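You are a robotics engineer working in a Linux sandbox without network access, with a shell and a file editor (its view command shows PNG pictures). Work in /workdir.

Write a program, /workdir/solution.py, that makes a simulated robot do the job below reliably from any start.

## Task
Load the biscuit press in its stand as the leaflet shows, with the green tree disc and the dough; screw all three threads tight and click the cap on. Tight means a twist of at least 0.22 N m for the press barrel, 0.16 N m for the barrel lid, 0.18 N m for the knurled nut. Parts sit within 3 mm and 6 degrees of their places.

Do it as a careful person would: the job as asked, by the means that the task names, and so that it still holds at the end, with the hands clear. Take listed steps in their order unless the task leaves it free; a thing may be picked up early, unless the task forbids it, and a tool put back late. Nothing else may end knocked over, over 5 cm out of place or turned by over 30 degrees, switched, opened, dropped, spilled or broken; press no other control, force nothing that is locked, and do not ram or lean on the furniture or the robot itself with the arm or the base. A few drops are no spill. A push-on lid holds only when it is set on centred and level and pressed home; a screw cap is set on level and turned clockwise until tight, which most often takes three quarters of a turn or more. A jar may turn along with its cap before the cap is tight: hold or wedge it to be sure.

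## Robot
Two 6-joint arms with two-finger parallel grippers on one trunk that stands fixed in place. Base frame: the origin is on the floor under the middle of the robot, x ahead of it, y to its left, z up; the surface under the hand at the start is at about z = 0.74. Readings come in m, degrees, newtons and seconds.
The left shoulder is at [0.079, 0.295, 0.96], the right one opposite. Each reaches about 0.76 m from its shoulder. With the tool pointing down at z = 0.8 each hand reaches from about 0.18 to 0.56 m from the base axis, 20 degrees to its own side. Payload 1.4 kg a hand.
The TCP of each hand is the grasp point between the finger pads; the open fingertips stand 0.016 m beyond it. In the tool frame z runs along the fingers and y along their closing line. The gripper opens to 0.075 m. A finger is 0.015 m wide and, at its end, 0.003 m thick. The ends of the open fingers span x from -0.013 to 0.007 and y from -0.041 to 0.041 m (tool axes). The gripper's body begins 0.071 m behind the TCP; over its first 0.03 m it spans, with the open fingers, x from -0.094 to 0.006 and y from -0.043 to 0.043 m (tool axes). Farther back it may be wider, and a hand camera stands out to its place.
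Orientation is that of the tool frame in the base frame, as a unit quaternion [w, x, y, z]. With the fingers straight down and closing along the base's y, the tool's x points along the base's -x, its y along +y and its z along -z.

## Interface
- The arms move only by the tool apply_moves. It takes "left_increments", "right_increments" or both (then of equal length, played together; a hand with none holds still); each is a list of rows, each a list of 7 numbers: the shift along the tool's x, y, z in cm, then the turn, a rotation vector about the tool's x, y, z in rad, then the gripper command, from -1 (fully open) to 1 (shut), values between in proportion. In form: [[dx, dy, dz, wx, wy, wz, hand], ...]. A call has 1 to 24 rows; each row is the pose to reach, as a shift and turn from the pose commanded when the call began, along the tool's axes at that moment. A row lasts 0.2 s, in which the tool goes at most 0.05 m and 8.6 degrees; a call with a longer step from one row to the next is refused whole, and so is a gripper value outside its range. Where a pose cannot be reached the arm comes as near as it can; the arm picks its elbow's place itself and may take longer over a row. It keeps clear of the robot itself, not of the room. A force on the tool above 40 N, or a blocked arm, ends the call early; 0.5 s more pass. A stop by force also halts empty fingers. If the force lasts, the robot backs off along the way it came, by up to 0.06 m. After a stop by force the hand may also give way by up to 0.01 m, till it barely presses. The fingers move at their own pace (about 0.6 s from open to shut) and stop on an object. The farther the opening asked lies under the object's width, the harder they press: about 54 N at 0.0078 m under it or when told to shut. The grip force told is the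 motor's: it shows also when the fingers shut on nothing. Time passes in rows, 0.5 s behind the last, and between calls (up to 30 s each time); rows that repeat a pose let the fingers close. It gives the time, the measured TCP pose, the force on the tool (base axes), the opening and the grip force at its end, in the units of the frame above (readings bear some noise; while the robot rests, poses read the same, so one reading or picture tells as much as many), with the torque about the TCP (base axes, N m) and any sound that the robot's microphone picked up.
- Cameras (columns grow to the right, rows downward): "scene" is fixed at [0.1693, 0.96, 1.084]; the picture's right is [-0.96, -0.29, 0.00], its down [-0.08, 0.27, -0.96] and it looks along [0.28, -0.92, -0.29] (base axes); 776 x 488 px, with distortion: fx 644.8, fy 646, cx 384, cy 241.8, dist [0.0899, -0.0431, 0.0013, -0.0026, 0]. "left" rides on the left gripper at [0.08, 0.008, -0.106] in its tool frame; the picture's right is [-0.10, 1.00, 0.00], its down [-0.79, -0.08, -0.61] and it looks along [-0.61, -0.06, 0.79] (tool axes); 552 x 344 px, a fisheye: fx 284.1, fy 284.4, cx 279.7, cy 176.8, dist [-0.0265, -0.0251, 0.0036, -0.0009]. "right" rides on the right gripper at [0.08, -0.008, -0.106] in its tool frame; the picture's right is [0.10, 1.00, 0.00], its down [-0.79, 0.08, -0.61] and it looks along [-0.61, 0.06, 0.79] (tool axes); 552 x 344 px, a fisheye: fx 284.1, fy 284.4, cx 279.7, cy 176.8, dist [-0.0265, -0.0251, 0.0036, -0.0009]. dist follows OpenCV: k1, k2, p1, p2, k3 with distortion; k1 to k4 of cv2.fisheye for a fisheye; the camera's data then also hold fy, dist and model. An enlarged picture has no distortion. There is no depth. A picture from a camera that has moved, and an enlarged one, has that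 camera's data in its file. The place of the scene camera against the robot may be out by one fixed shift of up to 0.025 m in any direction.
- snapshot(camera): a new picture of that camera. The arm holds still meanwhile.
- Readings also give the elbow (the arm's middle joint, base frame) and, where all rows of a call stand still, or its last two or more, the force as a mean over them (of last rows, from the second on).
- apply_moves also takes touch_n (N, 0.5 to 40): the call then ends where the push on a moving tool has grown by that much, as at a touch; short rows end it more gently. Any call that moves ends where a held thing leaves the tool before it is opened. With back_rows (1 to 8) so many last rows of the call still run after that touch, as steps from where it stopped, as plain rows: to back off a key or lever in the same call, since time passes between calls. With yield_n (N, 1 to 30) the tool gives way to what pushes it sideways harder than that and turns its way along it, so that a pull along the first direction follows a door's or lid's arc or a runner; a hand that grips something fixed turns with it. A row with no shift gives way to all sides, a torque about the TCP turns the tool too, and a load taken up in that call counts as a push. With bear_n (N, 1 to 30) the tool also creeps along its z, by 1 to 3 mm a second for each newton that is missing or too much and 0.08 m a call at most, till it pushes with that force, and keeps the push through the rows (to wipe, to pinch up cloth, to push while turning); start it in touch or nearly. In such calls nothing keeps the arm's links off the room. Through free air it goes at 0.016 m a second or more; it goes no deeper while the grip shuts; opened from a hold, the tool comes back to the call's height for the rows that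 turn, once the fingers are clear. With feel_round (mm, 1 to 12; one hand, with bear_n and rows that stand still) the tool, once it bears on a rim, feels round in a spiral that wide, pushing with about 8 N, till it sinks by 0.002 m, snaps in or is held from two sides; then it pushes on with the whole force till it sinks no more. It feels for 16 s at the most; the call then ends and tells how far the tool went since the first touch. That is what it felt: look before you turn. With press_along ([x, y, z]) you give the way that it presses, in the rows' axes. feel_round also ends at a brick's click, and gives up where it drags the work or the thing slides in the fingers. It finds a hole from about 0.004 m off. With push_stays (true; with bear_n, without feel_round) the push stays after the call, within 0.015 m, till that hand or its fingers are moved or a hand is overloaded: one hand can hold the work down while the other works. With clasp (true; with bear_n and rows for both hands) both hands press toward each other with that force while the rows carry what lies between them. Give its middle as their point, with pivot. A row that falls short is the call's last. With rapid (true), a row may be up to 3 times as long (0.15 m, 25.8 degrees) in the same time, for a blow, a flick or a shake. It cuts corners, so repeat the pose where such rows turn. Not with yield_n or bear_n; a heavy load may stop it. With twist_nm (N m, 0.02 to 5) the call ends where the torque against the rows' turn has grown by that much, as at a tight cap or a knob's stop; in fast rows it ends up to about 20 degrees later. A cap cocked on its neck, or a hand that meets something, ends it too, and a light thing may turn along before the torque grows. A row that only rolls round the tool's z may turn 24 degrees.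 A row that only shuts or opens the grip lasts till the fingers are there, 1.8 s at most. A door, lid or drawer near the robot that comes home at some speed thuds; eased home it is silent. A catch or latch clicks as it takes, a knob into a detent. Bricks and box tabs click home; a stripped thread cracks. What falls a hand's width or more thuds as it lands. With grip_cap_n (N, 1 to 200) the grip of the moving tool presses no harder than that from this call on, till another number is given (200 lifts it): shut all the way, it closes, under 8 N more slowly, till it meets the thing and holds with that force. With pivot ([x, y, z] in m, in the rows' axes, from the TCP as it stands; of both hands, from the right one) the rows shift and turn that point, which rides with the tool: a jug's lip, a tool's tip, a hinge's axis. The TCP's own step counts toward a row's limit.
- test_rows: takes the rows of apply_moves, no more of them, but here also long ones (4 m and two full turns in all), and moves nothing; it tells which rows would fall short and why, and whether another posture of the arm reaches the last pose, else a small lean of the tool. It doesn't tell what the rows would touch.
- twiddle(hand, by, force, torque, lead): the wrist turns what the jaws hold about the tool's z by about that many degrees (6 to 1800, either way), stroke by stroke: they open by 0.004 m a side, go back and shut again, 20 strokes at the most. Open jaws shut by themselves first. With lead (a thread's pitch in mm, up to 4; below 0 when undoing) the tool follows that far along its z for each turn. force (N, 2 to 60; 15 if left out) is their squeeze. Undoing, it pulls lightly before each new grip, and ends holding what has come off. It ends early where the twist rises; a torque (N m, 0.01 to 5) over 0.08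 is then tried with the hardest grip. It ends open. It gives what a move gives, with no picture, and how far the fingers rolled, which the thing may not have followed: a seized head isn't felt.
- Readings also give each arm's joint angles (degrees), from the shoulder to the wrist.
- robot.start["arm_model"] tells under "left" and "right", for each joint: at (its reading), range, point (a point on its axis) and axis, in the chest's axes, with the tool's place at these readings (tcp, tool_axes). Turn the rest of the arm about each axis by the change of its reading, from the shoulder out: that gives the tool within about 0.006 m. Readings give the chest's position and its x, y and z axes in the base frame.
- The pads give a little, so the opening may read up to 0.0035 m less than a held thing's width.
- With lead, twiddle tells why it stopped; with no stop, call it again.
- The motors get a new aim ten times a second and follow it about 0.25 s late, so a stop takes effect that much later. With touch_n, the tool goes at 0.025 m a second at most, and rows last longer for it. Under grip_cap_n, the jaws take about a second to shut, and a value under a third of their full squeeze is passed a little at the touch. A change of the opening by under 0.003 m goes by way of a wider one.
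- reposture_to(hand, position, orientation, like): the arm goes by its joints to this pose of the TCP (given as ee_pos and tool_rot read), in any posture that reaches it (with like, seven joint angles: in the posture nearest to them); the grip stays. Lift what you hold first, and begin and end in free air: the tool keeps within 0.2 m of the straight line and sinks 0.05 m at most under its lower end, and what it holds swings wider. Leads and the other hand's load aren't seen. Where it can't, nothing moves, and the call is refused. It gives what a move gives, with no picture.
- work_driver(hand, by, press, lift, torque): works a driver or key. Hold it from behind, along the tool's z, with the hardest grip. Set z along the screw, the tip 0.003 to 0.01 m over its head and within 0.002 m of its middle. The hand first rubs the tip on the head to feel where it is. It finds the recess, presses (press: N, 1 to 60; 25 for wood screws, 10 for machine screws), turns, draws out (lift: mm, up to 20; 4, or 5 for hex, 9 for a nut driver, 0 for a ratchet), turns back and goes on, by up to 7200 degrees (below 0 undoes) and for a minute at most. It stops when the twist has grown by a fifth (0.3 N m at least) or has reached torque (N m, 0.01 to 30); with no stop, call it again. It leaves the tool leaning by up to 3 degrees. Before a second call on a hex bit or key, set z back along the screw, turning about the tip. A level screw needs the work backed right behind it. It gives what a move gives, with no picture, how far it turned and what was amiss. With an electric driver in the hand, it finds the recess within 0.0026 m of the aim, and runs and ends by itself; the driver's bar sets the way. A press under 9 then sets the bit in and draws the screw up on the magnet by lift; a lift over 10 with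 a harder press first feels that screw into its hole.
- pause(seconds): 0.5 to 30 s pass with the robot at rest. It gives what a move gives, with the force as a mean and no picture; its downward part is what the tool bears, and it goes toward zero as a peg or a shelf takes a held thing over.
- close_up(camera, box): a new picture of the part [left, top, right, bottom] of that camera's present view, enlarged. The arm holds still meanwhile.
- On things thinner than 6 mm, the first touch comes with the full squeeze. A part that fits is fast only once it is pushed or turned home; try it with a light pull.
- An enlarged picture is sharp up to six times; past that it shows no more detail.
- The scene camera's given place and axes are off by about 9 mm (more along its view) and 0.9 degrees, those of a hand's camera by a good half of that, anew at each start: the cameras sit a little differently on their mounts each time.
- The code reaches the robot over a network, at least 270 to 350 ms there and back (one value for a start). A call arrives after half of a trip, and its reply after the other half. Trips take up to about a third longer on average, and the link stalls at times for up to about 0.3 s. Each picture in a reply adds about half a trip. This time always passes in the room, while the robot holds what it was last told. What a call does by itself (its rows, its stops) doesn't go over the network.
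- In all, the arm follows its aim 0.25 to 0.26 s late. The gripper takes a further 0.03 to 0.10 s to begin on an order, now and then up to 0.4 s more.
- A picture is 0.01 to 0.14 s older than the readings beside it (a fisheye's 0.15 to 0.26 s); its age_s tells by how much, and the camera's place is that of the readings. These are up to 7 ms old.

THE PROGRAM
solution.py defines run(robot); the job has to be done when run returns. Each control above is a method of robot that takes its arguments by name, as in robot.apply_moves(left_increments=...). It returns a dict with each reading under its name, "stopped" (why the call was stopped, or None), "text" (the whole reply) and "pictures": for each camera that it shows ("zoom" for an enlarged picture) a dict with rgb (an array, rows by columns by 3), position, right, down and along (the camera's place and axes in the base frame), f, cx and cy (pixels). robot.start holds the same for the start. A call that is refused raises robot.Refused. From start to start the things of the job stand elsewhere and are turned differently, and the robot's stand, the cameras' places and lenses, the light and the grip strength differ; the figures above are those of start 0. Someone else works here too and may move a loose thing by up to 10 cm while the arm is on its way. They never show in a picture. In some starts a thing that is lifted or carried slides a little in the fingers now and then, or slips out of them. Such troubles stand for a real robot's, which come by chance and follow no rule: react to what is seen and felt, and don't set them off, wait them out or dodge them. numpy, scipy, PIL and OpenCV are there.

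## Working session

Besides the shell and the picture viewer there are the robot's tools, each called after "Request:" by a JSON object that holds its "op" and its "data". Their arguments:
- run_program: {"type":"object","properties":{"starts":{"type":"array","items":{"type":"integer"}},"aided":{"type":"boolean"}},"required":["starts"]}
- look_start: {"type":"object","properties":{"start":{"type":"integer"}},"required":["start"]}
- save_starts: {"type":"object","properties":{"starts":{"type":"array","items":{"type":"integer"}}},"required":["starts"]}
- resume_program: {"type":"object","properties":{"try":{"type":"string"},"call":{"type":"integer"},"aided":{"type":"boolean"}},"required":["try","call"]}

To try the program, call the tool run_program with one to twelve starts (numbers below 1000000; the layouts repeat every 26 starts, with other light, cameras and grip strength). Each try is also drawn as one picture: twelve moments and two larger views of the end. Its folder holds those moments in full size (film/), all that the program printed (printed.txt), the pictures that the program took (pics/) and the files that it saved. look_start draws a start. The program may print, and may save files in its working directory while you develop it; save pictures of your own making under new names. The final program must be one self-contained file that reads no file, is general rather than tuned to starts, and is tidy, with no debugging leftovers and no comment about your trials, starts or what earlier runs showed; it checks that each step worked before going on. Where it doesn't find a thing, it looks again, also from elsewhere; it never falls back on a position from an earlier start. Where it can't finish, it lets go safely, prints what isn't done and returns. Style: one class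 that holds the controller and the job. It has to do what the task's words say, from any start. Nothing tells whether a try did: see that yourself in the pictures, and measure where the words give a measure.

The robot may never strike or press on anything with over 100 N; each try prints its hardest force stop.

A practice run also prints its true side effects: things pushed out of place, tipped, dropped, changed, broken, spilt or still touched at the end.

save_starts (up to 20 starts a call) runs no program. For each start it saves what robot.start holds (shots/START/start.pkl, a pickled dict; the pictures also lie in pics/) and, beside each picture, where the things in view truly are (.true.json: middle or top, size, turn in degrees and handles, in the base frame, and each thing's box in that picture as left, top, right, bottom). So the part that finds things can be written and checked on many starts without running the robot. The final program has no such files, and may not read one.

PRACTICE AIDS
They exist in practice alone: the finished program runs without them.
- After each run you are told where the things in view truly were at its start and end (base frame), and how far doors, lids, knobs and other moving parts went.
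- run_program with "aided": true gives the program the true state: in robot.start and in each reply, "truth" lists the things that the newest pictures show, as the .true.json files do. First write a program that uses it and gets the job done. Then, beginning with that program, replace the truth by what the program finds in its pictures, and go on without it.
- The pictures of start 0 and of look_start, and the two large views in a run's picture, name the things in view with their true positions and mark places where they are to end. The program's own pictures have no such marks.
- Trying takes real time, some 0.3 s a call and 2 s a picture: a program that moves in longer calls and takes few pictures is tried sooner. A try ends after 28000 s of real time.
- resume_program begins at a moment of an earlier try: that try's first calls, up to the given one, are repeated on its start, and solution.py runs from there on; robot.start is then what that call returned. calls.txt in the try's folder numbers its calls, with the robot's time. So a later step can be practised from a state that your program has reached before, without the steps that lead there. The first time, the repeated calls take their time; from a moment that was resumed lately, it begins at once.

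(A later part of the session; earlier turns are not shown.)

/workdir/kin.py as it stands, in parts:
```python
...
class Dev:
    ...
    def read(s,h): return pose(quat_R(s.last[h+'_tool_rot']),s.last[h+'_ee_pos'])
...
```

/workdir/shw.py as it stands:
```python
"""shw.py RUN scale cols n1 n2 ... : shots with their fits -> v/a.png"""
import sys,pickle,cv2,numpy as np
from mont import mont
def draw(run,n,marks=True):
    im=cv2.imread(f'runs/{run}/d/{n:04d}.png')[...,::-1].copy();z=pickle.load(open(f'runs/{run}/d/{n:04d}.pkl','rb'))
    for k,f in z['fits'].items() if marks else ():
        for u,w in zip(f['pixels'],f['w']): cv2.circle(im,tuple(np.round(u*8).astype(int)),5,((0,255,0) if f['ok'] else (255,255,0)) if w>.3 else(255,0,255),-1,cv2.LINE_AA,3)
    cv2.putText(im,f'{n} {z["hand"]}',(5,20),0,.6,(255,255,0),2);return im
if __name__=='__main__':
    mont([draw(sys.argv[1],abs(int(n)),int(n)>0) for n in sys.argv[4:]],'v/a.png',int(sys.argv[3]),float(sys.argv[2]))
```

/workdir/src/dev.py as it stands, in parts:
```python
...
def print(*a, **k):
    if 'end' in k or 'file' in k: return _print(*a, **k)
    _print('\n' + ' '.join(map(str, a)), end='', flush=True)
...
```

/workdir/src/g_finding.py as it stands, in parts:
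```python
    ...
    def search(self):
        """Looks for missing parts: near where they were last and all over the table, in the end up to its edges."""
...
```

```bash
cd /workdir; cat src/f_seeing.py src/g_finding.py
```

```text
    # --------------------------------------------------------------------------------- seeing

    def picture(self, hand, box=None):
        """A picture from a hand's camera, or a close-up of a box in it, once the arm is at rest."""
        for _ in range(2):
            if box is None:
                picture = self.robot.snapshot(camera=hand)["pictures"][hand]
            else:
                picture = self.robot.close_up(camera=hand, box=[int(edge) for edge in box])["pictures"]["zoom"]
            sway = as_step(inv(self.read_tool(hand) @ self.arms[hand].mount) @ self.read_camera(picture))
            if norm(sway[:3]) < 3 * MM and norm(sway[3:]) < 0.55 * DEG:
                break
            self.take_in(self.robot.pause(seconds=0.5))
        return picture

    def close_up(self, hand, box):
        picture = self.picture(hand, box)
        return Record(hand=hand, focal=picture["f"], centre=np.array([picture["cx"], picture["cy"]]) - 0.5,
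                      image=cv2.GaussianBlur(picture["rgb"].astype(np.float32), (0, 0), 0.7), maps={},
                      fingers={side: fingers_mesh(self.opening(side)) for side in HANDS})

    def snap(self, hand, point, radius):
        """A close-up of a ball round a point."""
        lens = self.arms[hand].lens
        local = apply(inv(self.pose((hand, "camera"))), point)
        half = np.clip(lens["f"] * radius / norm(local), 46, 165)
        middle = np.clip(fisheye(local, lens), half, np.array(lens["rgb"].shape[1::-1]) - 1 - half)
        return self.close_up(hand, [*middle - half, *middle + half])

    def blockers(self, shot, name, pose):
        """The shadows of all that may hide a thing at this pose in the camera's frame."""
        eye = inv(self.pose((shot.hand, "camera")))
        meshes = []
        for hand in HANDS:
            tool = eye @ self.pose(hand)
            meshes += [(PALM, tool)] + [(shot.fingers[hand], tool)] * (hand != name)
        if name not in HANDS:
            target = apply(pose, [0, 0, HEIGHT[name] / 2])
            for other in self.things:
                if other != name and other in MESHES:
                    place = eye @ self.pose(other)
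                    middle = apply(place, [0, 0, HEIGHT[other] / 2])
                    if norm(middle - target * norm(middle) / norm(target)) < RADIUS[name] + RADIUS[other]:
                        meshes.append((MESHES[other], place))
        return np.concatenate([shadow_cones(*mesh) for mesh in meshes], 1)

    def match(self, shot, name):
        """Fits a thing, or a hand's fingers, where the filter expects it in a shot."""
        pose, slopes = self.relative((shot.hand, "camera"), name)
        ray = inv(pose)[:3, 3]
        spread = slopes @ self.spread @ slopes.T + np.diag(doubts(0.15, 0.2, 0.2, 0.2) ** 2)
        spread[:3, :3] += np.outer(ray, ray) * (0.002 if name in ("stand", *HANDS) else 0.008) ** 2
        mesh = shot.fingers[name] if name in HANDS else MESHES[name]
        fit = fit_edges(mesh, pose, spread, shot, self.blockers(shot, name, pose))
        fit.slopes, fit.spread = slopes, spread
        return fit

    def observe(self, shot, name, least=0.33):
        """Learns from a thing in a shot, and tells whether it was seen where it was expected."""
        fit = self.match(shot, name)
        if fit.score < least or fit.surprise > 40:
            return False
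        if name == "stand" and norm(fit.step[:3]) > 0.012:
            # After a long step the filter's slopes are stale, so the shot is fitted once more.
            self.learn(fit.slopes, fit.spread, fit.step, 0)
            return self.observe(shot, name, least)
        self.learn(fit.slopes, fit.spread, fit.step, fit.information)
        return True

    def look(self, hand, names, point=None, radius=None):
        """Takes a close-up, by default of the last thing named, and gives the names of those seen."""
        if point is None:
            point, radius = self.middle(names[-1]), RADIUS[names[-1]] + 0.025
        shot = self.snap(hand, point, radius)
        return [name for name in names if self.observe(shot, name)]

    def viewpoints(self, hand, point, distances, elevations, ignore=(), rolls=(0,)):
        """Postures from which a hand's camera has a point in plain view between the open fingers."""
        swing, distance, elevation, roll, nod = grid(np.arange(-70, 71, 14) * DEG, distances,
                                                     np.array(elevations) * DEG, np.array(rolls) * DEG,
                                                     np.array([6, 18]) * DEG)
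        azimuth = heading(point - shoulder(hand)) + swing
        mount = self.value[hand, "camera"]
        squint = np.arctan2(-mount[X, Z], mount[Z, Z]) - nod
        eye = shift(*point) @ turn(Z, azimuth) @ turn(Y, np.pi / 2 + elevation) @ rise(-distance)
        joints = self.joints_for(hand, eye @ turn(Z, roll) @ turn(Y, squint) @ shift(*-mount[:3, 3]))
        k = np.flatnonzero((joint_room(joints) > 4 * DEG) & (joints[:, 2] > 42 * DEG))
        k = k[self.gaps(hand, joints[k]).min(-1) > 0.03]
        sight = point + (eye[k, None, :3, 3] - point) * np.linspace(0.25, 0.9, 12)[:, None]
        free = clearance(sight, 0, self.obstacles(hand, ignore))[:, 1:].min(-1)
        return Record(joints=joints[k], azimuth=azimuth[k], swing=swing[k], elevation=elevation[k],
                      distance=distance[k], roll=roll[k], nod=nod[k], blocked=np.clip(1 - free / 0.025, 0, 3))

    def view(self, hand, point, distance, elevation, swing=0, roll=0, ignore=()):
        """Brings a camera as near as it can to looking at a point in the given way (in degrees)."""
        views = self.viewpoints(hand, point, distance + np.array([0, 0.05, 0.12, 0.2]), range(15, 76, 12), ignore,
                                sorted({0, roll}))
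        cost = (np.abs(views.swing - swing * DEG) + np.abs(views.elevation - elevation * DEG) + views.blocked
                + np.abs(views.roll - roll * DEG) + 4 * views.distance - views.nod / 2)
        return any(self.travel(hand, views.joints[k]) for k in np.argsort(cost)[:3])

    # -------------------------------------------------------------------------------- finding

    def missing(self):
        return [name for name in ("stand", *PARTS) if name not in self.things]

    def mounted(self):
        return ["stand"] + [name for name in PARTS if self.parent.get(name) == "stand"]

    def overview(self, hand):
        """A wide view from a hand's camera, with the hand itself masked out."""
        rgb = self.picture(hand)["rgb"]
        view = Record(camera=self.pose((hand, "camera")), lens=self.arms[hand].lens)
        gripper = apply(self.pose(hand), np.r_[fingers_mesh(self.opening(hand)).faces, PALM.faces])
        view.clear = (rgb.max(2) > 8) & ~hulls(view, gripper)
        view.hsv = as_hsv(balanced(rgb, view.clear))
        view.free, view.ground = view.clear.copy(), painted(view.hsv, TABLE_PAINT)
        return view

    def in_sight(self, hand, view, point, name):
        """Whether a wide view would show a thing plainly if it stood at this point."""
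        local = apply(inv(view.camera), point)
        patch = cv2.getRectSubPix(np.pad(view.clear, 1).astype(np.uint8), (25, 25), tuple(fisheye(local, view.lens)))
        room = clearance(np.linspace(point, view.camera[:3, 3], 30)[3:], 0, self.obstacles(hand, [name]))
        return norm(local) < 0.8 and patch.all() and room[1:].min() > 5 * MM

    def recognise(self, hand, name, spot, anyhow):
        """Takes a close-up of a spot and tries a thing there in all the ways that it may rest."""
        shot, camera = self.snap(hand, spot, RADIUS[name] + 0.045), self.pose((hand, "camera"))
        eye, best, last = camera[:3, 3], Record(score=-1), self.value.get(name)
        bases = [base for base in ("coaster", "disc rest", "stand") if base in self.things]
        gaps = clearance(spot[None] * [1, 1, 0] + [0, 0, TABLE], 0.03, [(self.pose(b), SOLIDS[b][0]) for b in bases])
        bases = [*np.compress(gaps[1:] < 0, bases)] + ["disc rest"] * (name in ("disc", "heart", "star"))
        floors = {0, *(HEIGHT[base] for base in bases)}
        level = doubts(50 if name == "stand" else 12, 2.5 if bases else 0.3, 0.1, 5)
        # A part that was lost on the way may have come to lean on something.
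        lost = name in self.known and name in PARTS
        options = [level] + [doubts(12, 8, 12, 8)] * lost
        for tilt in PAINTS[name].fallen if lost or anyhow else PAINTS[name].tilts:
            poses = [onto_ray(name, pose, eye, spot) for pose in resting_poses(name, tilt, floors)]
            blockers = self.blockers(shot, name, inv(camera) @ poses[0])
            lines = [outline(MESHES[name], inv(camera) @ pose, shot, blockers, 130) for pose in poses]
            reach = 0.035 * shot.focal / norm(spot - eye)
            votes = [best_swing(line, shot, reach)[1] if len(line.points) else 0 for line in lines]
            for k, doubt in product(np.argsort(votes)[-3:], options):
                self.assume(name, poses[k], doubt)
                fit = self.match(shot, name)
                score = fit.score * wholeness(MESHES[name], fit, shot) - 0.08 * (tilt > 0) - 0.1 * (doubt is not level)
                if score > best.score:
                    best = Record(score=score, pose=poses[k] if doubt is level else camera @ fit.pose, doubt=doubt,
                                  spot=apply(camera @ fit.pose, PAINTS[name].spot))
        self.assume(name, onto_ray(name, best.pose, eye, best.spot), best.doubt)
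        if best.score > (0.33 if anyhow else 0.39) and self.observe(shot, name, 0.38):
            self.known.add(name)
            return True
        self.forget(name)
        self.value[name] = self.value[name] if last is None else last
        return False

    def confirm(self, hand, name):
        """Whether a thing is still seen where it was; if not, it has to be found anew."""
        if not self.look(hand, [name]):
            self.forget(name)
        return name in self.things

    def scan(self, hand, names=tuple(PAINTS), anyhow=False):
        """Looks over the table: finds things that are not yet known, and notices those that have gone.
        With anyhow, it also tries unlikely places and poses."""
        view = self.overview(hand)
        for name in [name for name in names if name in self.things]:
            spot, spots = apply(self.pose(name), PAINTS[name].spot), colour_spots(view, name)
            ray = (spot - view.camera[:3, 3]) / norm(spot - view.camera[:3, 3])
            if (name in self.mounted() or (norm(np.cross(spots - spot, ray), axis=1) < 0.018).any()
                    or not self.in_sight(hand, view, spot, name) or self.confirm(hand, name)):
                explain(view, name, self.pose(name))
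        for name in [name for name in names if name not in self.things]:
            spots = colour_spots(view, name, self.likely | anyhow)[:5]
            spots = [spot for spot in spots if self.in_sight(hand, view, spot, name)]
            if any(self.recognise(hand, name, spot, anyhow) for spot in spots[:3]):
                explain(view, name, self.pose(name))
        if "heart" in self.things and "star" in self.things:
            heart, star = self.middle("heart")[:2], self.middle("star")[:2]
            self.assume("disc rest", shift(*(heart + star) / 2, TABLE) @ turn(Z, heading(heart - star)), np.zeros(6))
        return from_above(view, [painted(view.hsv, TABLE_PAINT)])[0] > 0.5

    def study_fingers(self, hand):
        """Finds how a camera sits on its hand from the fingers' outlines."""
        seen = 0
        for opening, least in ((30, 0.6), (55, 0.6), (20, 0.55), (45, 0.5), (10, 0.45), (35, 0.4)):
            if seen < 2:
                self.set_jaws(hand, opening * MM)
                seen += self.observe(self.snap(hand, apply(self.pose(hand), [0, 0, -0.02]), 0.055), hand, least)
        self.set_jaws(hand, FULL_OPENING)

    def study_stand(self, hand, least):
        """Looks at the stand from several sides; true if it fits ever better, and worse when given a quarter turn."""
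        seen = 0
        for tried, style in enumerate(cycle(STAND_VIEWS)):
            if self.view(hand, self.middle("stand"), *style, ignore=["stand"]):
                shot = self.snap(hand, self.middle("stand"), 0.125 if seen else 0.17)
                seen += self.observe(shot, "stand", least + 0.04 * seen)
                if seen == 4:
                    pose, spread = self.relative((hand, "camera"), "stand")[0], np.diag(doubts(1, 1, 0.3, 0.3) ** 2)
                    fits = [fit_edges(MESHES["stand"], pose @ turn(Z, yaw), spread, shot) for yaw in (0, np.pi / 2)]
                    return fits[0].score > fits[1].score
            if tried > 2 * seen:
                return False

    def calibrate(self, hand):
        """Finds an arm's errors from the stand, starting over from elsewhere if the views do not agree."""
        self.view(hand, np.array([0.47, -0.05 * SIDE[hand], TABLE]), 0.45, 51)
        self.study_fingers(hand)
        before = deepcopy((self.value, self.spread, self.slot, self.things))
        for tried in range(8):
            if "stand" not in self.things:
                self.scan(hand, ["stand"])
            if "stand" in self.things and self.study_stand(hand, 0.38 - 0.01 * tried):
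                return
            self.value, self.spread, self.slot, self.things = deepcopy(before)
            if tried and "stand" in self.things:
                self.forget("stand")
            self.view(hand, np.array([0.48, 0, TABLE]) + self.random.normal(0, [0.06, 0.1, 0]), 0.45, 55)
        raise RuntimeError("the stand was not found")

    def survey(self):
        """Calibrates both arms and maps the table. Whatever seemed to lie at its edge or at the leaflet
        may be a mere likeness, and is looked for anew."""
        for hand in HANDS:
            self.park(OTHER[hand])
            self.calibrate(hand)
            for x, y, distance, elevation in ((0.55, 0.08, 0.48, 51), (0.38, 0.38, 0.42, 63), (0.28, 0.08, 0.42, 63)):
                if self.view(hand, np.array([x, -y * SIDE[hand], TABLE]), distance, elevation):
                    self.bare |= self.scan(hand)
        table = table_cells(self.bare, [self.middle(name) for name in self.things])
        self.bare &= table
        leaflet = leaflet_pose(self.bare)
        beside = clearance(CELLS[:, :, None], 0, [(leaflet, SOLIDS["leaflet"][0])])[..., 1] > MM
        self.likely = inner_cells(table & beside, 0.022)
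        for name in self.known - {"stand"}:
            if name in self.things and not self.likely[cells_near(self.middle(name), CELL)].any():
                self.forget(name)
                self.known.remove(name)
        self.assume("leaflet", leaflet, np.zeros(6))
        for hand in HANDS:
            self.assume(hand + " wall", wall_pose(table, hand), np.zeros(6))

    def search(self):
        """Looks for missing parts: near where they were last and all over the table, in the end up to its edges."""
        for tried in range(20):
            if not self.missing():
                return
            name = self.missing()[0]
            point = self.random.choice(CELLS[self.bare])
            if name in self.known and tried % 10 in (0, 1, 2, 4):
                point = self.value[name][:3, 3] + self.random.normal(0, 0.02 * (tried % 10), 3)
            point = np.clip(point, [0.25, -0.5, TABLE], [0.7, 0.5, TABLE])
            hand = HANDS[int((point[Y] < 0) != (tried % 3 == 2))]
            self.park(OTHER[hand])
            if self.view(hand, point, 0.35, 63 - 15 * (tried % 2), self.random.normal(0, 30) * (tried > 0)):
                self.scan(hand, anyhow=tried >= 10)
        if self.missing():
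            raise RuntimeError("not found: " + ", ".join(self.missing()))
```

```bash
cd /workdir; for s in 246 272; do echo == $s; awk '/checkpoint bar call/,/checkpoint bar_held/' runs/051_start$s/log.txt | grep -E "DRAG|PICK|Trying|turn " | cut -c1-170 | head -30; done; echo; grep -h "^DRAG" runs/04[789]*/log.txt runs/051*/log.txt | cut -c1-120 | sort | awk '{print $2}' | uniq -c; grep -c "^DRAG" runs/04[789]*/log.txt runs/051*/log.txt | grep -v ":0"
```

```text
== 246
DRAG bar right cost 9.4 pitch 60 elbow 50 at [ 753.93 -305.67  739.99] way [-65.78  23.94]
   #412 turn -0 dz 0.2 twist 1.39 w 0.2 top 103.1 pad [ 221.7 -351.5   10.7] [4.0, 0.1, 0.6]
   #413 turn 1 dz 0.2 twist -0.13 w 0.2 top 103.1 pad [ 156.1 -330.1   10.9] [-0.4, -0.1, 1.8]
DRAG bar right cost 8.9 pitch 40 elbow 51 at [ 692.71 -285.47  740.04] way [-70.   0.]
   #432 turn -0 dz 0.1 twist 1.60 w 0.0 top 103.1 pad [ 162.4 -332.2   10.7] [4.6, 0.2, 1.2]
   #433 turn 0 dz 0.7 twist 1.44 w 0.0 top 103.1 pad [  93.4 -334.    11.3] [4.3, -0.1, 1.0]
DRAG bar right cost 8.4 pitch 30 elbow 51 at [ 629.39 -287.56  739.99] way [-12.16  68.94]
   #450 turn 0 dz -0.3 twist 0.66 w 0.0 top 103.1 pad [  98.  -333.7   10.1] [2.0, -0.1, -0.1]
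   #451 turn 0 dz -1.2 twist 0.60 w 0.0 top 103.1 pad [  86.  -270.1    8.9] [2.1, -0.1, 1.3]
DRAG bar right cost 8.2 pitch 30 elbow 54 at [ 614.76 -226.29  740.01] way [-35.    60.62]
   #469 turn -1 dz -0.8 twist -0.47 w 0.1 top 103.1 pad [  82.2 -271.3   11. ] [-1.8, -0.3, 3.1]
   #470 turn 0 dz 0.4 twist 0.23 w 0.1 top 103.1 pad [  47.5 -214.3   11.4] [0.9, -0.1, 1.7]
DRAG bar right cost 8.2 pitch 20 elbow 51 at [ 579.47 -169.21  740.  ] way [-35.    60.62]
   #489 turn -0 dz -0.1 twist -0.04 w 0.0 top 103.1 pad [  47.  -215.4   10.4] [0.0, -0.9, -0.1]
   #490 turn 0 dz 1.4 twist 0.29 w 0.0 top 103.1 pad [  16.7 -157.    11.8] [1.6, 1.2, 1.0]
DRAG bar right cost 8.0 pitch 20 elbow 51 at [ 549.43 -112.15  739.98] way [-70.   0.]
   #507 turn 0 dz -2.6 twist -0.15 w 0.0 top 103.1 pad [  16.8 -162.     8.6] [-1.2, 0.1, -0.5]
   #508 turn -0 dz -0.3 twist 0.41 w 0.0 top 103.1 pad [ -51.3 -162.2    8.2] [2.3, -0.1, -0.9]
Trying again: no grip on the bar can bring it to its place.
PICK bar left cost 4.6 pitch 48 at [ 476.27 -113.99  740.  ] tilt 0 
== 272
DRAG bar right cost 9.7 pitch 60 elbow 47 at [ 756.59 -305.61  740.  ] way [-65.78  23.94]
   #437 turn 0 dz -0.9 twist -0.16 w 0.0 top 103.2 pad [ 222.3 -351.2   10.7] [-0.3, -0.3, 2.5]
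   #438 turn 0 dz 1.1 twist 0.62 w 0.0 top 103.2 pad [ 157.8 -330.7   11.8] [1.9, -0.1, 1.2]
DRAG bar right cost 8.9 pitch 40 elbow 49 at [ 694.21 -286.24  739.96] way [-70.   0.]
   #455 turn 0 dz -1.0 twist -1.15 w 0.0 top 103.2 pad [ 160.9 -333.1   10.5] [-3.3, -0.2, 3.3]
   #456 turn -0 dz 0.8 twist 0.71 w 0.0 top 103.2 pad [  95.5 -334.7   11.4] [2.2, 0.1, 1.3]
DRAG bar right cost 8.4 pitch 30 elbow 49 at [ 631.47 -288.62  740.01] way [-12.16  68.94]
   #473 turn 0 dz -1.0 twist 0.90 w 0.1 top 103.2 pad [  97.5 -335.    10.2] [2.4, 1.3, 0.7]
   #474 turn 1 dz -0.7 twist 0.39 w 0.1 top 103.2 pad [  87.6 -275.9    9.5] [1.5, -0.5, 0.6]
PICK bar right cost 7.4 pitch 35 at [ 615.17 -233.42  739.99] tilt 0 VIA [0.35 0.06]
PICK bar left cost 3.6 pitch 51 at [346.38  62.21 739.98] tilt 0 

     13 bar
     52 disc
      1 nut
      3 ring
runs/047_start161/log.txt:1
runs/048_start169/log.txt:18
runs/048_start173/log.txt:16
runs/048_start175/log.txt:1
runs/048_start177/log.txt:17
runs/049_start194/log.txt:3
runs/049_start220/log.txt:1
runs/051_start222/log.txt:1
runs/051_start231/log.txt:1
runs/051_start238/log.txt:1
runs/051_start246/log.txt:6
runs/051_start272/log.txt:3
```

```bash
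cd /workdir; awk '/checkpoint barrel call/,/checkpoint dough call/' runs/051_start210/log.txt | cut -c1-200 | head -70
```

```text
== checkpoint barrel call 139 time 237.2 real 332
   #142l barrel 0.78/0/1.2
   #143 wide left
PICK barrel right cost 0.0 pitch 50 at [451.03 213.46 740.03] tilt 0 
   #147r barrel 0.64/1/2.2
   #150r barrel 0.58/1/0.8 s1.3
   width 0.0444 55.2
== checkpoint barrel_held call 154 time 278.4 real 360
   #157r stand 0.70/2/0.9 ring 0.38/2/0.4 barrel 0.50/3/2.3
   #158l stand 0.69/2/1.3 ring 0.61/1/1.8 MISS-barrel 0.13/0/0.7
   #160l stand 0.83/1/1.0
   #161r stand 0.73/1/0.5 ring 0.41/1/0.3 barrel 0.54/0/0.8
   #162l stand 0.78/1/0.3 ring 0.53/1/1.9 MISS-barrel 0.07/0/0.6 s2.7 s1.9
   #165r stand 0.77/1/0.7 ring 0.53/1/0.7 barrel 0.49/0/0.2
   #166l stand 0.74/1/0.2 ring 0.52/1/1.6 MISS-barrel 0.07/0/0.9
   #168 turn -0 dz 0.3 twist 0.00 w 44.4 top 18.0 pad [ 2.2  1.6 81.8] [-2.9, -1.1, 1.3]
LOWER barrel ring False [-0.2  0.8  5.4] true [4. 2.] [-0.   0.7  3.8] lean 0.5 grip [-0.8  0.1 -3.9 -0.4 -4.2  0.2] [-2.9, -1.1, 1.3]
   #170r stand 0.76/0/0.9 MISS-ring 0.19/1/0.7 barrel 0.49/0/0.3
   #171l stand 0.74/1/0.1 MISS-ring 0.19/0/0.8 MISS-barrel 0.11/1/1.0
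   #173l stand 0.76/2/1.5
   #174r stand 0.77/0/0.1 MISS-ring 0.12/0/0.3 barrel 0.41/0/1.0
   #175l stand 0.73/0/0.3 MISS-ring 0.17/0/0.4 MISS-barrel 0.11/0/0.9 s2.8 s2.5 s2.3 s2.4
   #180r stand 0.75/2/1.1 MISS-ring 0.16/0/0.1 barrel 0.45/0/0.1
   #181l stand 0.59/7/0.9 MISS-ring 0.12/0/0.8 MISS-barrel 0.06/0/0.2 s4.0 s1.9 s1.6 s1.9
   #186r stand 0.77/0/0.5 MISS-ring 0.19/1/0.9 barrel 0.45/0/0.1
   #187l stand 0.69/3/0.5 MISS-ring 0.16/0/0.1 MISS-barrel 0.05/0/0.5 s1.7 s1.8 s1.5
   #191r stand 0.75/1/0.5 MISS-ring 0.20/0/0.8 barrel 0.42/0/0.2
   #192l stand 0.63/6/0.6 MISS-ring 0.20/0/0.0 MISS-barrel 0.04/0/0.8
   #194 turn 0 dz 0.3 twist -0.03 w 44.3 top 18.0 pad [ 2.8  1.3 82.3] [-1.6, 1.0, 0.3]
LOWER barrel ring False [1.1 0.4 4.5] true [5. 2.] [1.1 0.8 4.1] lean 0.9 grip [-0.3  0.1 -4.1 -0.6 -6.1  0.3] [-1.6, 1.0, 0.3]
   #196r stand 0.78/0/1.1 MISS-ring 0.12/1/0.7 barrel 0.51/1/0.8
   #197l stand 0.73/1/0.3 MISS-ring 0.19/0/0.6 MISS-barrel 0.08/1/0.7
   #199l stand 0.79/1/0.8
   #200r stand 0.73/4/0.5 MISS-ring 0.09/0/0.3 barrel 0.52/0/0.1
   #201l stand 0.71/1/0.3 MISS-ring 0.18/0/0.6 MISS-barrel 0.09/0/0.8 s1.9
   #203r stand 0.76/2/1.0 MISS-ring 0.16/0/0.7 barrel 0.49/0/0.0
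   #204l stand 0.71/1/0.3 MISS-ring 0.17/0/0.2 MISS-barrel 0.13/1/1.0 s1.8
   #206r stand 0.75/0/0.3 MISS-ring 0.21/0/0.1 barrel 0.50/0/0.0
   #207l stand 0.71/1/0.1 MISS-ring 0.20/0/0.2 MISS-barrel 0.10/0/0.5
   #209 turn -0 dz 0.2 twist 0.01 w 44.3 top 18.0 pad [ 1.9  0.7 81.9] [-1.6, 1.1, 1.6]
LOWER barrel ring False [0.4 0.1 5. ] true [4. 1.] [ 0.3 -0.1  4.1] lean 0.5 grip [-0.9  0.  -4.  -0.6 -4.9  0.1] [-1.6, 1.1, 1.6]
   #211r stand 0.78/1/1.1 MISS-ring 0.10/0/0.1 barrel 0.41/1/1.4
   #212l stand 0.69/3/0.6 MISS-ring 0.17/0/0.7 MISS-barrel 0.10/0/0.4
   #214l stand 0.77/1/0.7
   #215r stand 0.77/0/0.1 MISS-ring 0.14/0/0.5 barrel 0.53/1/2.3
   #216l stand 0.74/0/0.1 MISS-ring 0.16/0/0.6 MISS-barrel 0.22/2/1.7 s0.8 s1.7
   #219r stand 0.73/1/0.9 MISS-ring 0.13/0/0.3 barrel 0.50/0/0.1
   #220l stand 0.74/1/0.2 MISS-ring 0.16/0/0.2 MISS-barrel 0.11/0/0.4 s0.8
   #222r stand 0.77/1/0.4 MISS-ring 0.17/0/0.2 barrel 0.48/0/0.1
   #223l stand 0.74/1/0.2 MISS-ring 0.18/0/0.5 MISS-barrel 0.14/0/0.4
LOWER barrel ring True [-1.6  0.   4.7] true [2. 1.] [-1.3 -0.3  1.6] lean 0.6 grip [ 0.4 -0.  -3.  -0.5 -3.9  0. ] [-0.5, -1.1, 1.4]
   #225 turn 41 dz -1.8 twist 0.08 w 44.4 top 30.7 pad [-0.5 -0.4 79.2] [-2.2, -1.3, 2.8]
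   #226 turn -0 dz 3.7 twist -0.06 w 44.4 top 30.7 pad [ 1.  -1.2 82.9] [1.5, 2.1, -1.6] s5.7 s1.4
   #233 turn 105 dz -2.0 twist 0.06 w 44.7 top 30.4 pad [-0.8 -0.1 78.9] [-1.8, -1.6, 1.7]
   #234 turn -0 dz 1.7 twist 0.00 w 44.7 top 30.4 pad [-0.  -0.3 80.6] [0.7, -0.5, -2.3]
   #235l stand 0.76/0/0.3 barrel 0.60/0/0.5
   #240 turn 105 dz -2.0 twist 0.11 w 44.0 top 29.7 pad [-2.4  0.6 77.5] [-1.6, -2.2, 2.0]
   #241 turn -0 dz 3.0 twist -0.04 w 44.0 top 29.7 pad [-1.5  0.8 80.5] [1.6, 1.0, -0.2]
   #246 turn 105 dz -2.2 twist 0.06 w 44.4 top 28.8 pad [-1.2 -0.2 79.6] [-3.3, -1.2, 3.2]
   #247 turn 0 dz 1.1 twist 0.07 w 44.4 top 28.8 pad [-0.7 -0.1 80.7] [-0.6, -0.6, 1.9]
   #248l stand 0.75/2/1.3 barrel 0.78/0/0.3
   #253 turn 105 dz -1.9 twist 0.07 w 44.5 top 28.1 pad [-1.3 -1.4 76.3] [0.6, -1.1, 2.1]
   #254 turn 1 dz 0.4 twist 0.08 w 44.9 top 28.1 pad [-0.4 -1.2 76.7] [-2.2, -1.9, -1.5]
   #259 turn 105 dz -2.4 twist 0.08 w 44.2 top 27.2 pad [-0.5 -1.3 76. ] [-2.6, -2.9, 2.5]
   #260 turn 0 dz 1.5 twist 0.03 w 44.2 top 27.2 pad [ 0.2 -1.4 77.6] [1.7, -0.2, -1.7]
   #261l stand 0.75/1/0.9 barrel 0.77/0/0.4
   #266 turn 105 dz -2.1 twist 0.05 w 44.3 top 26.5 pad [-1.2 -0.1 74.7] [-2.0, -2.6, 2.1]
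   #267 turn -0 dz 2.2 twist 0.04 w 44.3 top 26.5 pad [-0.5  0.  76.9] [-1.5, -2.2, -0.9]
   #272 turn 105 dz -2.5 twist 0.04 w 44.5 top 25.6 pad [-0.5 -0.9 75.1] [-3.1, -1.9, 3.7]
   #273 turn 0 dz 1.8 twist 0.04 w 44.5 top 25.6 pad [ 0.1 -0.6 76.9] [-0.1, -1.1, -1.5]
```

```bash
cd /workdir; python3 shw.py 051_start210 1.0 3 157 158 175 216 222 223; cat src/c_edges.py
```

```text
# ----------------------------------------------------------------------- fitting meshes to edges

def project(points, shot):
    return points[..., :2] / points[..., 2:] * shot.focal + shot.centre


def fisheye(points, lens):
    off_axis = norm(points[..., :2], axis=-1, keepdims=True) + 1e-9
    angle = np.arctan2(off_axis, points[..., 2:])
    bent = angle * np.polyval([*lens["dist"][::-1], 1], np.minimum(angle, 1.3) ** 2)
    return points[..., :2] / off_axis * bent * [lens["f"], lens["fy"]] + [lens["cx"], lens["cy"]]


def shadow_cones(mesh, pose):
    """For each face turned to the camera, the planes round the space that it hides."""
    corners = apply(pose, mesh.faces)
    planes = np.cross(corners[:, [1, 2, 0]], corners[:, [2, 0, 1]])
    volume = (planes[:, 0] * corners[:, 0]).sum(1)
    facing = volume < -1e-14
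    return (planes[facing] / volume[facing, None, None]).transpose(1, 0, 2).astype(np.float32)


def hidden(points, cones):
    a, b, c = cones @ points.T.astype(np.float32)
    return ((a >= 0) & (b >= 0) & (c >= 0) & (a + b + c > 1 + 0.7 * MM / points[:, Z])).any(0)


def outline(mesh, pose, shot, blockers=None, count=260):
    """Points along the edges of a mesh that show in a shot, with their pixels and outward normals."""
    to_eye = inv(pose)[:3, 3] - mesh.edges[:, 0]
    one, other = (to_eye * mesh.one).sum(1) > 0, (to_eye * mesh.other).sum(1) > 0
    shown = np.flatnonzero((one != other) | (one & mesh.sharp))
    ends = apply(pose, mesh.edges[shown])
    ends[..., Z] = np.maximum(ends[..., Z], 0.02)
    along = np.diff(project(ends, shot), axis=1)[:, 0]
    length = norm(along, axis=1) + 1e-9
    total = np.cumsum(length)
    marks = np.arange(0.5, total[-1], max(2, total[-1] / count))
    k = np.searchsorted(total, marks)
    share = ((total[k] - marks) / length[k])[:, None]
    points = ends[k, 0] * share + ends[k, 1] * (1 - share)
    pixels = project(points, shot)
    normals = along[k, ::-1] * [1, -1] / length[k, None]
    outward = project(points + 1e-4 * (mesh.one + mesh.other)[shown[k]] @ pose[:3, :3].T, shot) - pixels
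    normals[(outward * normals).sum(1) < 0] *= -1
    aside = np.c_[normals, np.zeros(len(k))] * points[:, 2:] / shot.focal
    seen = ((pixels > 4) & (pixels < np.array(shot.image.shape[1::-1]) - 5)).all(1)
    seen[seen] = ~hidden((points + 0.4 * aside)[seen], shadow_cones(mesh, pose))
    for offset in (-3, 3) if blockers is not None else ():
        seen[seen] = ~hidden((points + offset * aside)[seen], blockers)
    return Record(points=apply(inv(pose), points[seen]), pixels=pixels[seen], normals=normals[seen])


def edge_peaks(image, line, reach):
    """Offsets and strengths of the four best edges across each point of an outline."""
    pitch = 0.5 if reach < 8 else 1
    offsets = np.arange(-reach - 1, reach + 1.01, pitch)
    profile = 0
    for slide in (-1.5, 0, 1.5):
        start = line.pixels + slide * line.normals[:, ::-1] * [1, -1]
        pixels = (start[:, None] + offsets[:, None] * line.normals[:, None]).astype(np.float32)
        profile += cv2.remap(image, pixels, None, cv2.INTER_CUBIC, borderMode=cv2.BORDER_REPLICATE) / 3
    slope = norm(profile[:, 2:] - profile[:, :-2], axis=2) / (2 * pitch)
    before, middle, after = slope[:, :-2], slope[:, 1:-1], slope[:, 2:]
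    strength = np.where((middle >= before) & (middle > after), middle, 0)
    place = offsets[2:-2] + pitch / 2 * (before - after) / np.minimum(before - 2 * middle + after, -1e-6)
    best = np.argsort(-strength, 1)[:, :4]
    return np.take_along_axis(place, best, 1), np.take_along_axis(strength, best, 1)


def edge_maps(shot, cell):
    """Coarse maps of how well an edge runs in each of eight directions."""
    if cell not in shot.maps:
        smooth = cv2.GaussianBlur(shot.image, (0, 0), 1)
        dx, dy = cv2.Sobel(smooth, -1, 1, 0) / 8, cv2.Sobel(smooth, -1, 0, 1) / 8
        xx, yy, xy = (dx * dx).sum(2), (dy * dy).sum(2), (dx * dy).sum(2)
        power = xx + yy + 1e-6
        shot.maps[cell] = []
        for angle in np.arange(8, dtype=np.float32) * np.pi / 4:
            match = np.clip(((xx - yy) * np.cos(angle) + 2 * xy * np.sin(angle)) / power, 0, 1)
            score = cv2.dilate(match * match * match * power / (power + 36), np.ones((2 * cell + 1,) * 2))
            shot.maps[cell].append(cv2.GaussianBlur(score, (0, 0), 0.7 * cell)[::cell, ::cell].copy())
    return shot.maps[cell]


def best_swing(line, shot, reach):
    """The turn about the camera, up to so many pixels, that lays an outline best on the edges, and
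    how well it lies then."""
    cell = 4
    cells = int(reach / cell) + 1
    size = 2 * cells + 1
    votes = np.zeros((size, size), np.float32)
    direction = np.round(heading(line.normals) / (np.pi / 8)).astype(int) % 8
    for k, score in enumerate(edge_maps(shot, cell)):
        score = np.pad(score, cells + 1)
        for x, y in np.round(line.pixels[direction == k] / cell).astype(int) + 1:
            votes += score[y:y + size, x:x + size]
    slide = (np.array(np.unravel_index(votes.argmax(), votes.shape))[::-1] - cells) * cell
    a, b = (np.append(line.pixels.mean(0) + offset - shot.centre, shot.focal) for offset in (0, slide))
    return as_pose([0, 0, 0, *np.cross(a, b) / norm(a) / norm(b)]), votes.max() / (len(direction) + 10)


def fit_edges(mesh, expected, spread, shot, blockers=None):
    """Fits a mesh near its expected pose in the camera's frame; spread is that pose's covariance.
    Where that leaves much room, the best of several starts is taken."""
    best = Record(pose=expected, score=0, surprise=0, line=outline(mesh, expected, shot, blockers))
    if len(best.line.points) < 25:
        return best
    slopes = pixel_slopes(best.line, expected, shot)
    doubt = 3.5 * np.sqrt((slopes @ spread * slopes).sum(1).max())
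    scale = MM * shot.focal / norm(expected[:3, 3])
    reaches = np.maximum([16, 8, 4, 3], 1.4 * scale)
    draws = np.random.default_rng(0).multivariate_normal(np.zeros(6), 2 * spread, 8)
    for tried, draw in enumerate(np.r_[np.zeros((2, 6)), np.c_[draws, -draws].reshape(-1, 6)][:int(doubt / 4) + 2]):
        pose = expected @ as_pose(draw)
        line = outline(mesh, pose, shot, blockers)
        if tried and len(line.points):
            pose = best_swing(line, shot, np.clip(doubt, 3.5 * scale, 250))[0] @ pose
        fit = refine(mesh, pose, expected, inv(spread), shot, blockers, reaches[int(doubt < 8):])
        if fit and fit.score - fit.surprise / 300 > best.score - best.surprise / 300:
            best = fit
        if best.score > 0.68:
            break
    return best


def refine(mesh, pose, expected, prior, shot, blockers, reaches):
    """Draws a mesh's outline onto the edges within so many pixels, ever more narrowly."""
    for reach in reaches:
        line = outline(mesh, pose, shot, blockers)
        if len(line.points) < 25:
            return None
        places, strength = edge_peaks(shot.image, line, reach)
        quality = strength ** 2 / (strength ** 2 + 9) * np.sqrt(strength / (strength.max(1, keepdims=True) + 1e-6))
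        for width in reach * np.array([0.7, 0.5, 0.35, 0.25, 0.2, 0.2]):
            moved = ((project(apply(pose, line.points), shot) - line.pixels) * line.normals).sum(1)
            misses = places - moved[:, None]
            weights = quality / (1 + (misses / width) ** 2) ** 2
            chosen = np.arange(len(moved)), weights.argmax(1)
            slopes = pixel_slopes(line, pose, shot)
            weighted = slopes.T * weights[chosen] * 0.2 / width ** 2
            pull = weighted @ misses[chosen] - prior @ as_step(inv(expected) @ pose)
            pose = pose @ as_pose(np.linalg.solve(weighted @ slopes + prior, pull))
    step, score = as_step(inv(expected) @ pose), weights[chosen].mean()
    if len(mesh.tint):
        score *= colour_credit(mesh, pose, shot, blockers)
    return Record(pose=pose, score=score, line=line, weights=weights[chosen], step=step,
                  information=weighted @ slopes, surprise=step @ prior @ step)


def colour_credit(mesh, pose, shot, blockers):
    """A factor for a fit's score: 0 where the mesh's faces lack their colour, 1 where they are hidden."""
    corners = apply(pose, mesh.faces)
    middles, sizes = corners.mean(1), np.maximum(-np.linalg.det(corners), 0) ** 2
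    pixels = project(middles, shot).round().astype(int)
    seen = ((pixels >= 0) & (pixels < shot.image.shape[1::-1])).all(1) & ~hidden(middles, blockers)
    coloured = (shot.image[pixels[seen, Y], pixels[seen, X]] @ np.transpose(mesh.tint) > 0).all(1)
    shares = sizes[seen] / sizes.sum()
    return min((2 * shares @ coloured + 0.05) / (shares.sum() + 0.05), mesh.credit)


def wholeness(mesh, fit, shot):
    """A factor for a fit's score that falls below 1 where much of the outline is hidden, or where only
    edges that run one way agree."""
    if not fit.score:
        return 0
    normals = fit.line.normals
    weakest = np.linalg.eigvals(np.linalg.pinv(normals) * fit.weights @ normals).real.min()
    shown = len(normals) / (len(outline(mesh, fit.pose, shot).points) + 1)
    return min(1, shown / 0.8) * min(1, weakest / fit.weights.mean() / 0.6)


def pixel_slopes(line, pose, shot):
    """How far each outline point moves along its normal, in pixels, for a small step of the pose."""
    points = apply(pose, line.points)
    slope = np.c_[line.normals, -(line.normals * points[:, :2]).sum(1) / points[:, Z]] * shot.focal / points[:, 2:]
    slope = slope @ pose[:3, :3]
    return np.c_[slope, np.cross(line.points, slope)]
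```

View /workdir/v/a.png

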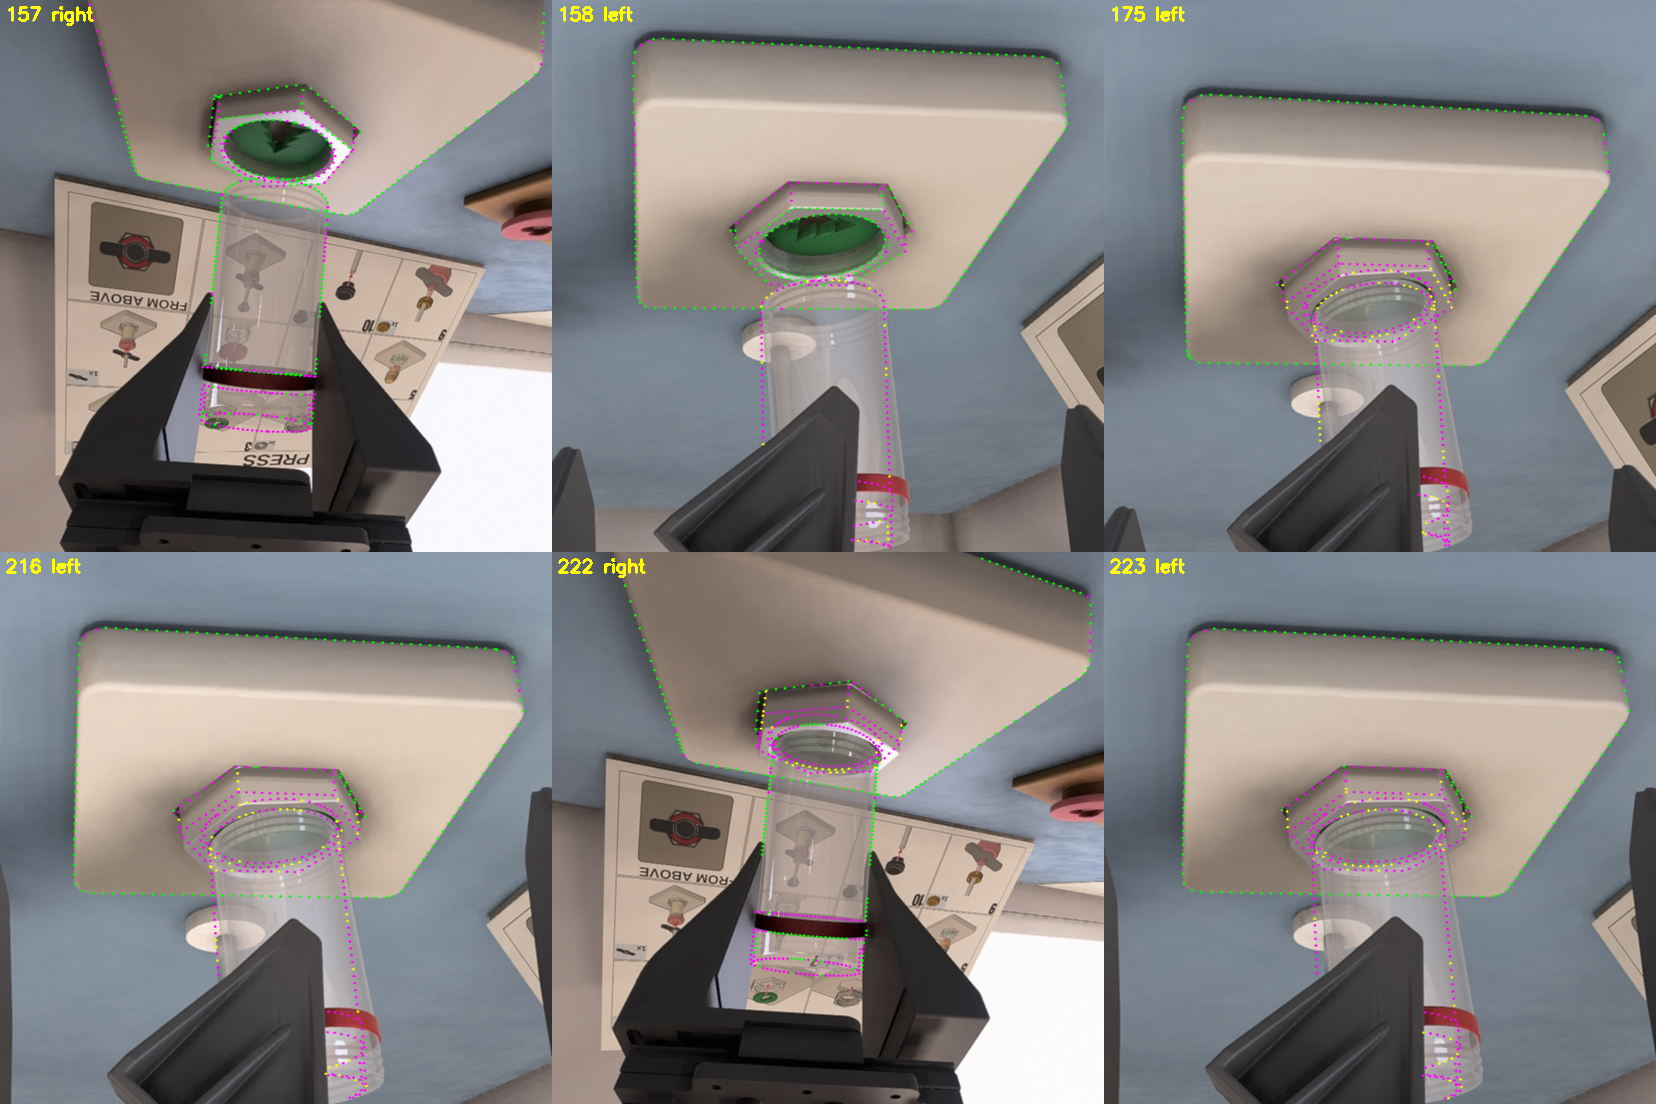

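```bash
cd /workdir; cat > c72.py <<'E'
import sys, glob, re, numpy as np
for r in sorted(sum([glob.glob('runs/%s_*' % a) for a in sys.argv[1:]], []), key=lambda r: int(r.split('start')[1]) % 26):
    t = open(r + '/log.txt').read(); out = []
    for a, b in (('barrel', 'dough'), ('lid', 'bar'), ('nut', 'cap')):
        m = re.search(r'checkpoint %s_held(.*?)checkpoint %s ' % (a, b), t, re.S)
        if not m: continue
        x = [int(v) for v in re.findall(r'#\d+ turn (-?\d+) dz', m.group(1))]; x = [v for v in x if v > 12]
        out.append('%s %d x %d%s' % (a[0], len(x), np.median(x), '!' * m.group(1).count('meet the other')))
    if len(out) == 3: print(int(r.split('start')[1]) % 26, r[5:8], *out, 'all', t.count('meet the other'), end=' ;; ')
E
python3 c72.py 047 048 049 051; cat smoke.py; cat ed.py
```

```text
0 047 b 9 x 119 l 12 x 80 n 15 x 80 all 0 ;; 1 051 b 11 x 90 l 11 x 85 n 10 x 120 all 0 ;; 2 051 b 10 x 105 l 11 x 90 n 11 x 105 all 0 ;; 3 047 b 9 x 115 l 11 x 90 n 10 x 119 all 0 ;; 3 051 b 11 x 90 l 11 x 85 n 10 x 120 all 0 ;; 4 051 b 9 x 120!!!!!!! l 11 x 84 n 11 x 105 all 7 ;; 5 047 b 9 x 105 l 12 x 80 n 10 x 120 all 0 ;; 6 049 b 11 x 90 l 11 x 89 n 12 x 100 all 0 ;; 7 047 b 11 x 90 l 11 x 85 n 12 x 100 all 0 ;; 8 047 b 13 x 75 l 11 x 85 n 16 x 70 all 0 ;; 10 047 b 10 x 100 l 11 x 85 n 10 x 120 all 0 ;; 11 047 b 10 x 104 l 11 x 84 n 10 x 120 all 0 ;; 11 051 b 12 x 85 l 12 x 80 n 10 x 120 all 0 ;; 12 049 b 10 x 105 l 11 x 90 n 13 x 90 all 0 ;; 12 049 b 10 x 100 l 11 x 90 n 13 x 90 all 0 ;; 12 051 b 10 x 105 l 11 x 90 n 13 x 90 all 0 ;; 12 051 b 11 x 90 l 11 x 90 n 13 x 89 all 0 ;; 13 051 b 11 x 85 l 11 x 85 n 11 x 104 all 0 ;; 14 049 b 11 x 85 l 12 x 79 n 10 x 119 all 0 ;; 14 051 b 9 x 110 l 13 x 75 n 12 x 100 all 0 ;; 16 051 b 10 x 100 l 12 x 80 n 10 x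 120 all 0 ;; 17 049 b 13 x 75 l 12 x 80 n 10 x 119 all 0 ;; 18 049 b 12 x 85 l 11 x 85 n 12 x 100 all 0 ;; 19 049 b 9 x 110 l 12 x 80 n 10 x 120 all 0 ;; 20 049 b 10 x 100 l 11 x 85 n 15 x 75 all 0 ;; 21 049 b 16 x 60 l 11 x 90 n 11 x 110 all 0 ;; 21 051 b 17 x 55 l 11 x 90 n 11 x 105 all 0 ;; 22 049 b 11 x 90 l 13 x 74 n 10 x 119 all 0 ;; 23 051 b 9 x 115!! l 13 x 75 n 10 x 120! all 3 ;; """smoke.py RUN TAG [n]: runs the dev build's experiment on a fake kinematic robot that sees all as expected"""
import sys,os,pickle,shutil
run,tag=sys.argv[1:3];w='/tmp/smoke_start%s'%(sys.argv[3:] or ['0'])[0];os.makedirs(w+'/d',exist_ok=True);os.chdir(w)
RESUME=(run,tag);exec(compile(open('/workdir/solution.py').read(),'/workdir/solution.py','exec'))
class Fake:
    Refused=KeyError;start={'time':5}
    def apply_moves(s,**k):
        r=dict(d.reply,text="time:",stopped=None)
        for h in HANDS:
            if h+'_increments' in k:
                rows=np.array(k[h+'_increments']);P=[shift(*x[:3]/100)@as_pose([0,0,0,*x[3:6]]) for x in rows]
                for a,b in zip([np.eye(4)]+P,P): assert norm((b-a)[:3,3])<=.05 and norm(as_step(inv(a)@b)[3:])<8.6*DEG
                T=d.arms[h].command@P[-1];q=solve_joints(h,T);f=sys._getframe(4)
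                if f.f_code.co_name=='drive': T=frames(h,f.f_locals['path'][-1])[6]
                else: T=d.read_tool(h)
                r[h+'_ee_pos']=list(T[:3,3]);r[h+'_tool_rot']=list(np.roll(Rotation.from_matrix(T[:3,:3]).as_quat(),1));w=(1-rows[-1,6])/2*.075
                g=f.f_back;g=g.f_back if g.f_code.co_name=='drive' else g;r[h+'_ft_torque']=[0,0,.7*(g.f_code.co_name=='tighten')];r[h+'_force']=[0,0,0]
                if f.f_code.co_name=='set_jaws': r[h+'_grip_width']=max(w,g.f_locals.get('width',0))
                if g.f_code.co_name=='stroke' and g.f_locals['way']>g.f_locals['left']: r['stopped']='twist'
                if g.f_code.co_name=='click': r['text']='snap'
        return r
    def pause(s,**k): return d.reply
    snapshot=pause
Dev.snap=lambda s,h,*a:Record(hand=h);Dev.observe=lambda s,*a:True;Dev.match=lambda s,*a:Record(score=s.random.random())
def scan(s,*a,**k):
    for n in s.missing(): s.assume(n,s.value[n],doubts(1,1,1))
Dev.scan=scan;Dev.survey=lambda s:None
def best(s,name,places,doubt,shots):
    s.n_=getattr(s,'n_',0)+(name=='bar');s.assume(name,places[0]@turn(Z,.3*(1<s.n_<5)),doubt,'stand')
Dev.assume_best=best;_step=Dev.step;Dev.step=lambda s,n:n in s.mounted() or _step(s,n)
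d=Dev(Fake());d.likely=getattr(d,'likely',d.bare);experiment(d)
def sub(p,*pairs):
    p='/workdir/'+p;s=open(p).read()
    for a,b in pairs:
        assert a in s,(p,a)
        s=s.replace(a,b)
    open(p,'w').write(s)
def between(p,a,b,new):
    p='/workdir/'+p;s=open(p).read();i=s.index(a);j=s.index(b,i) if b else len(s);open(p,'w').write(s[:i]+new+s[j:])
```

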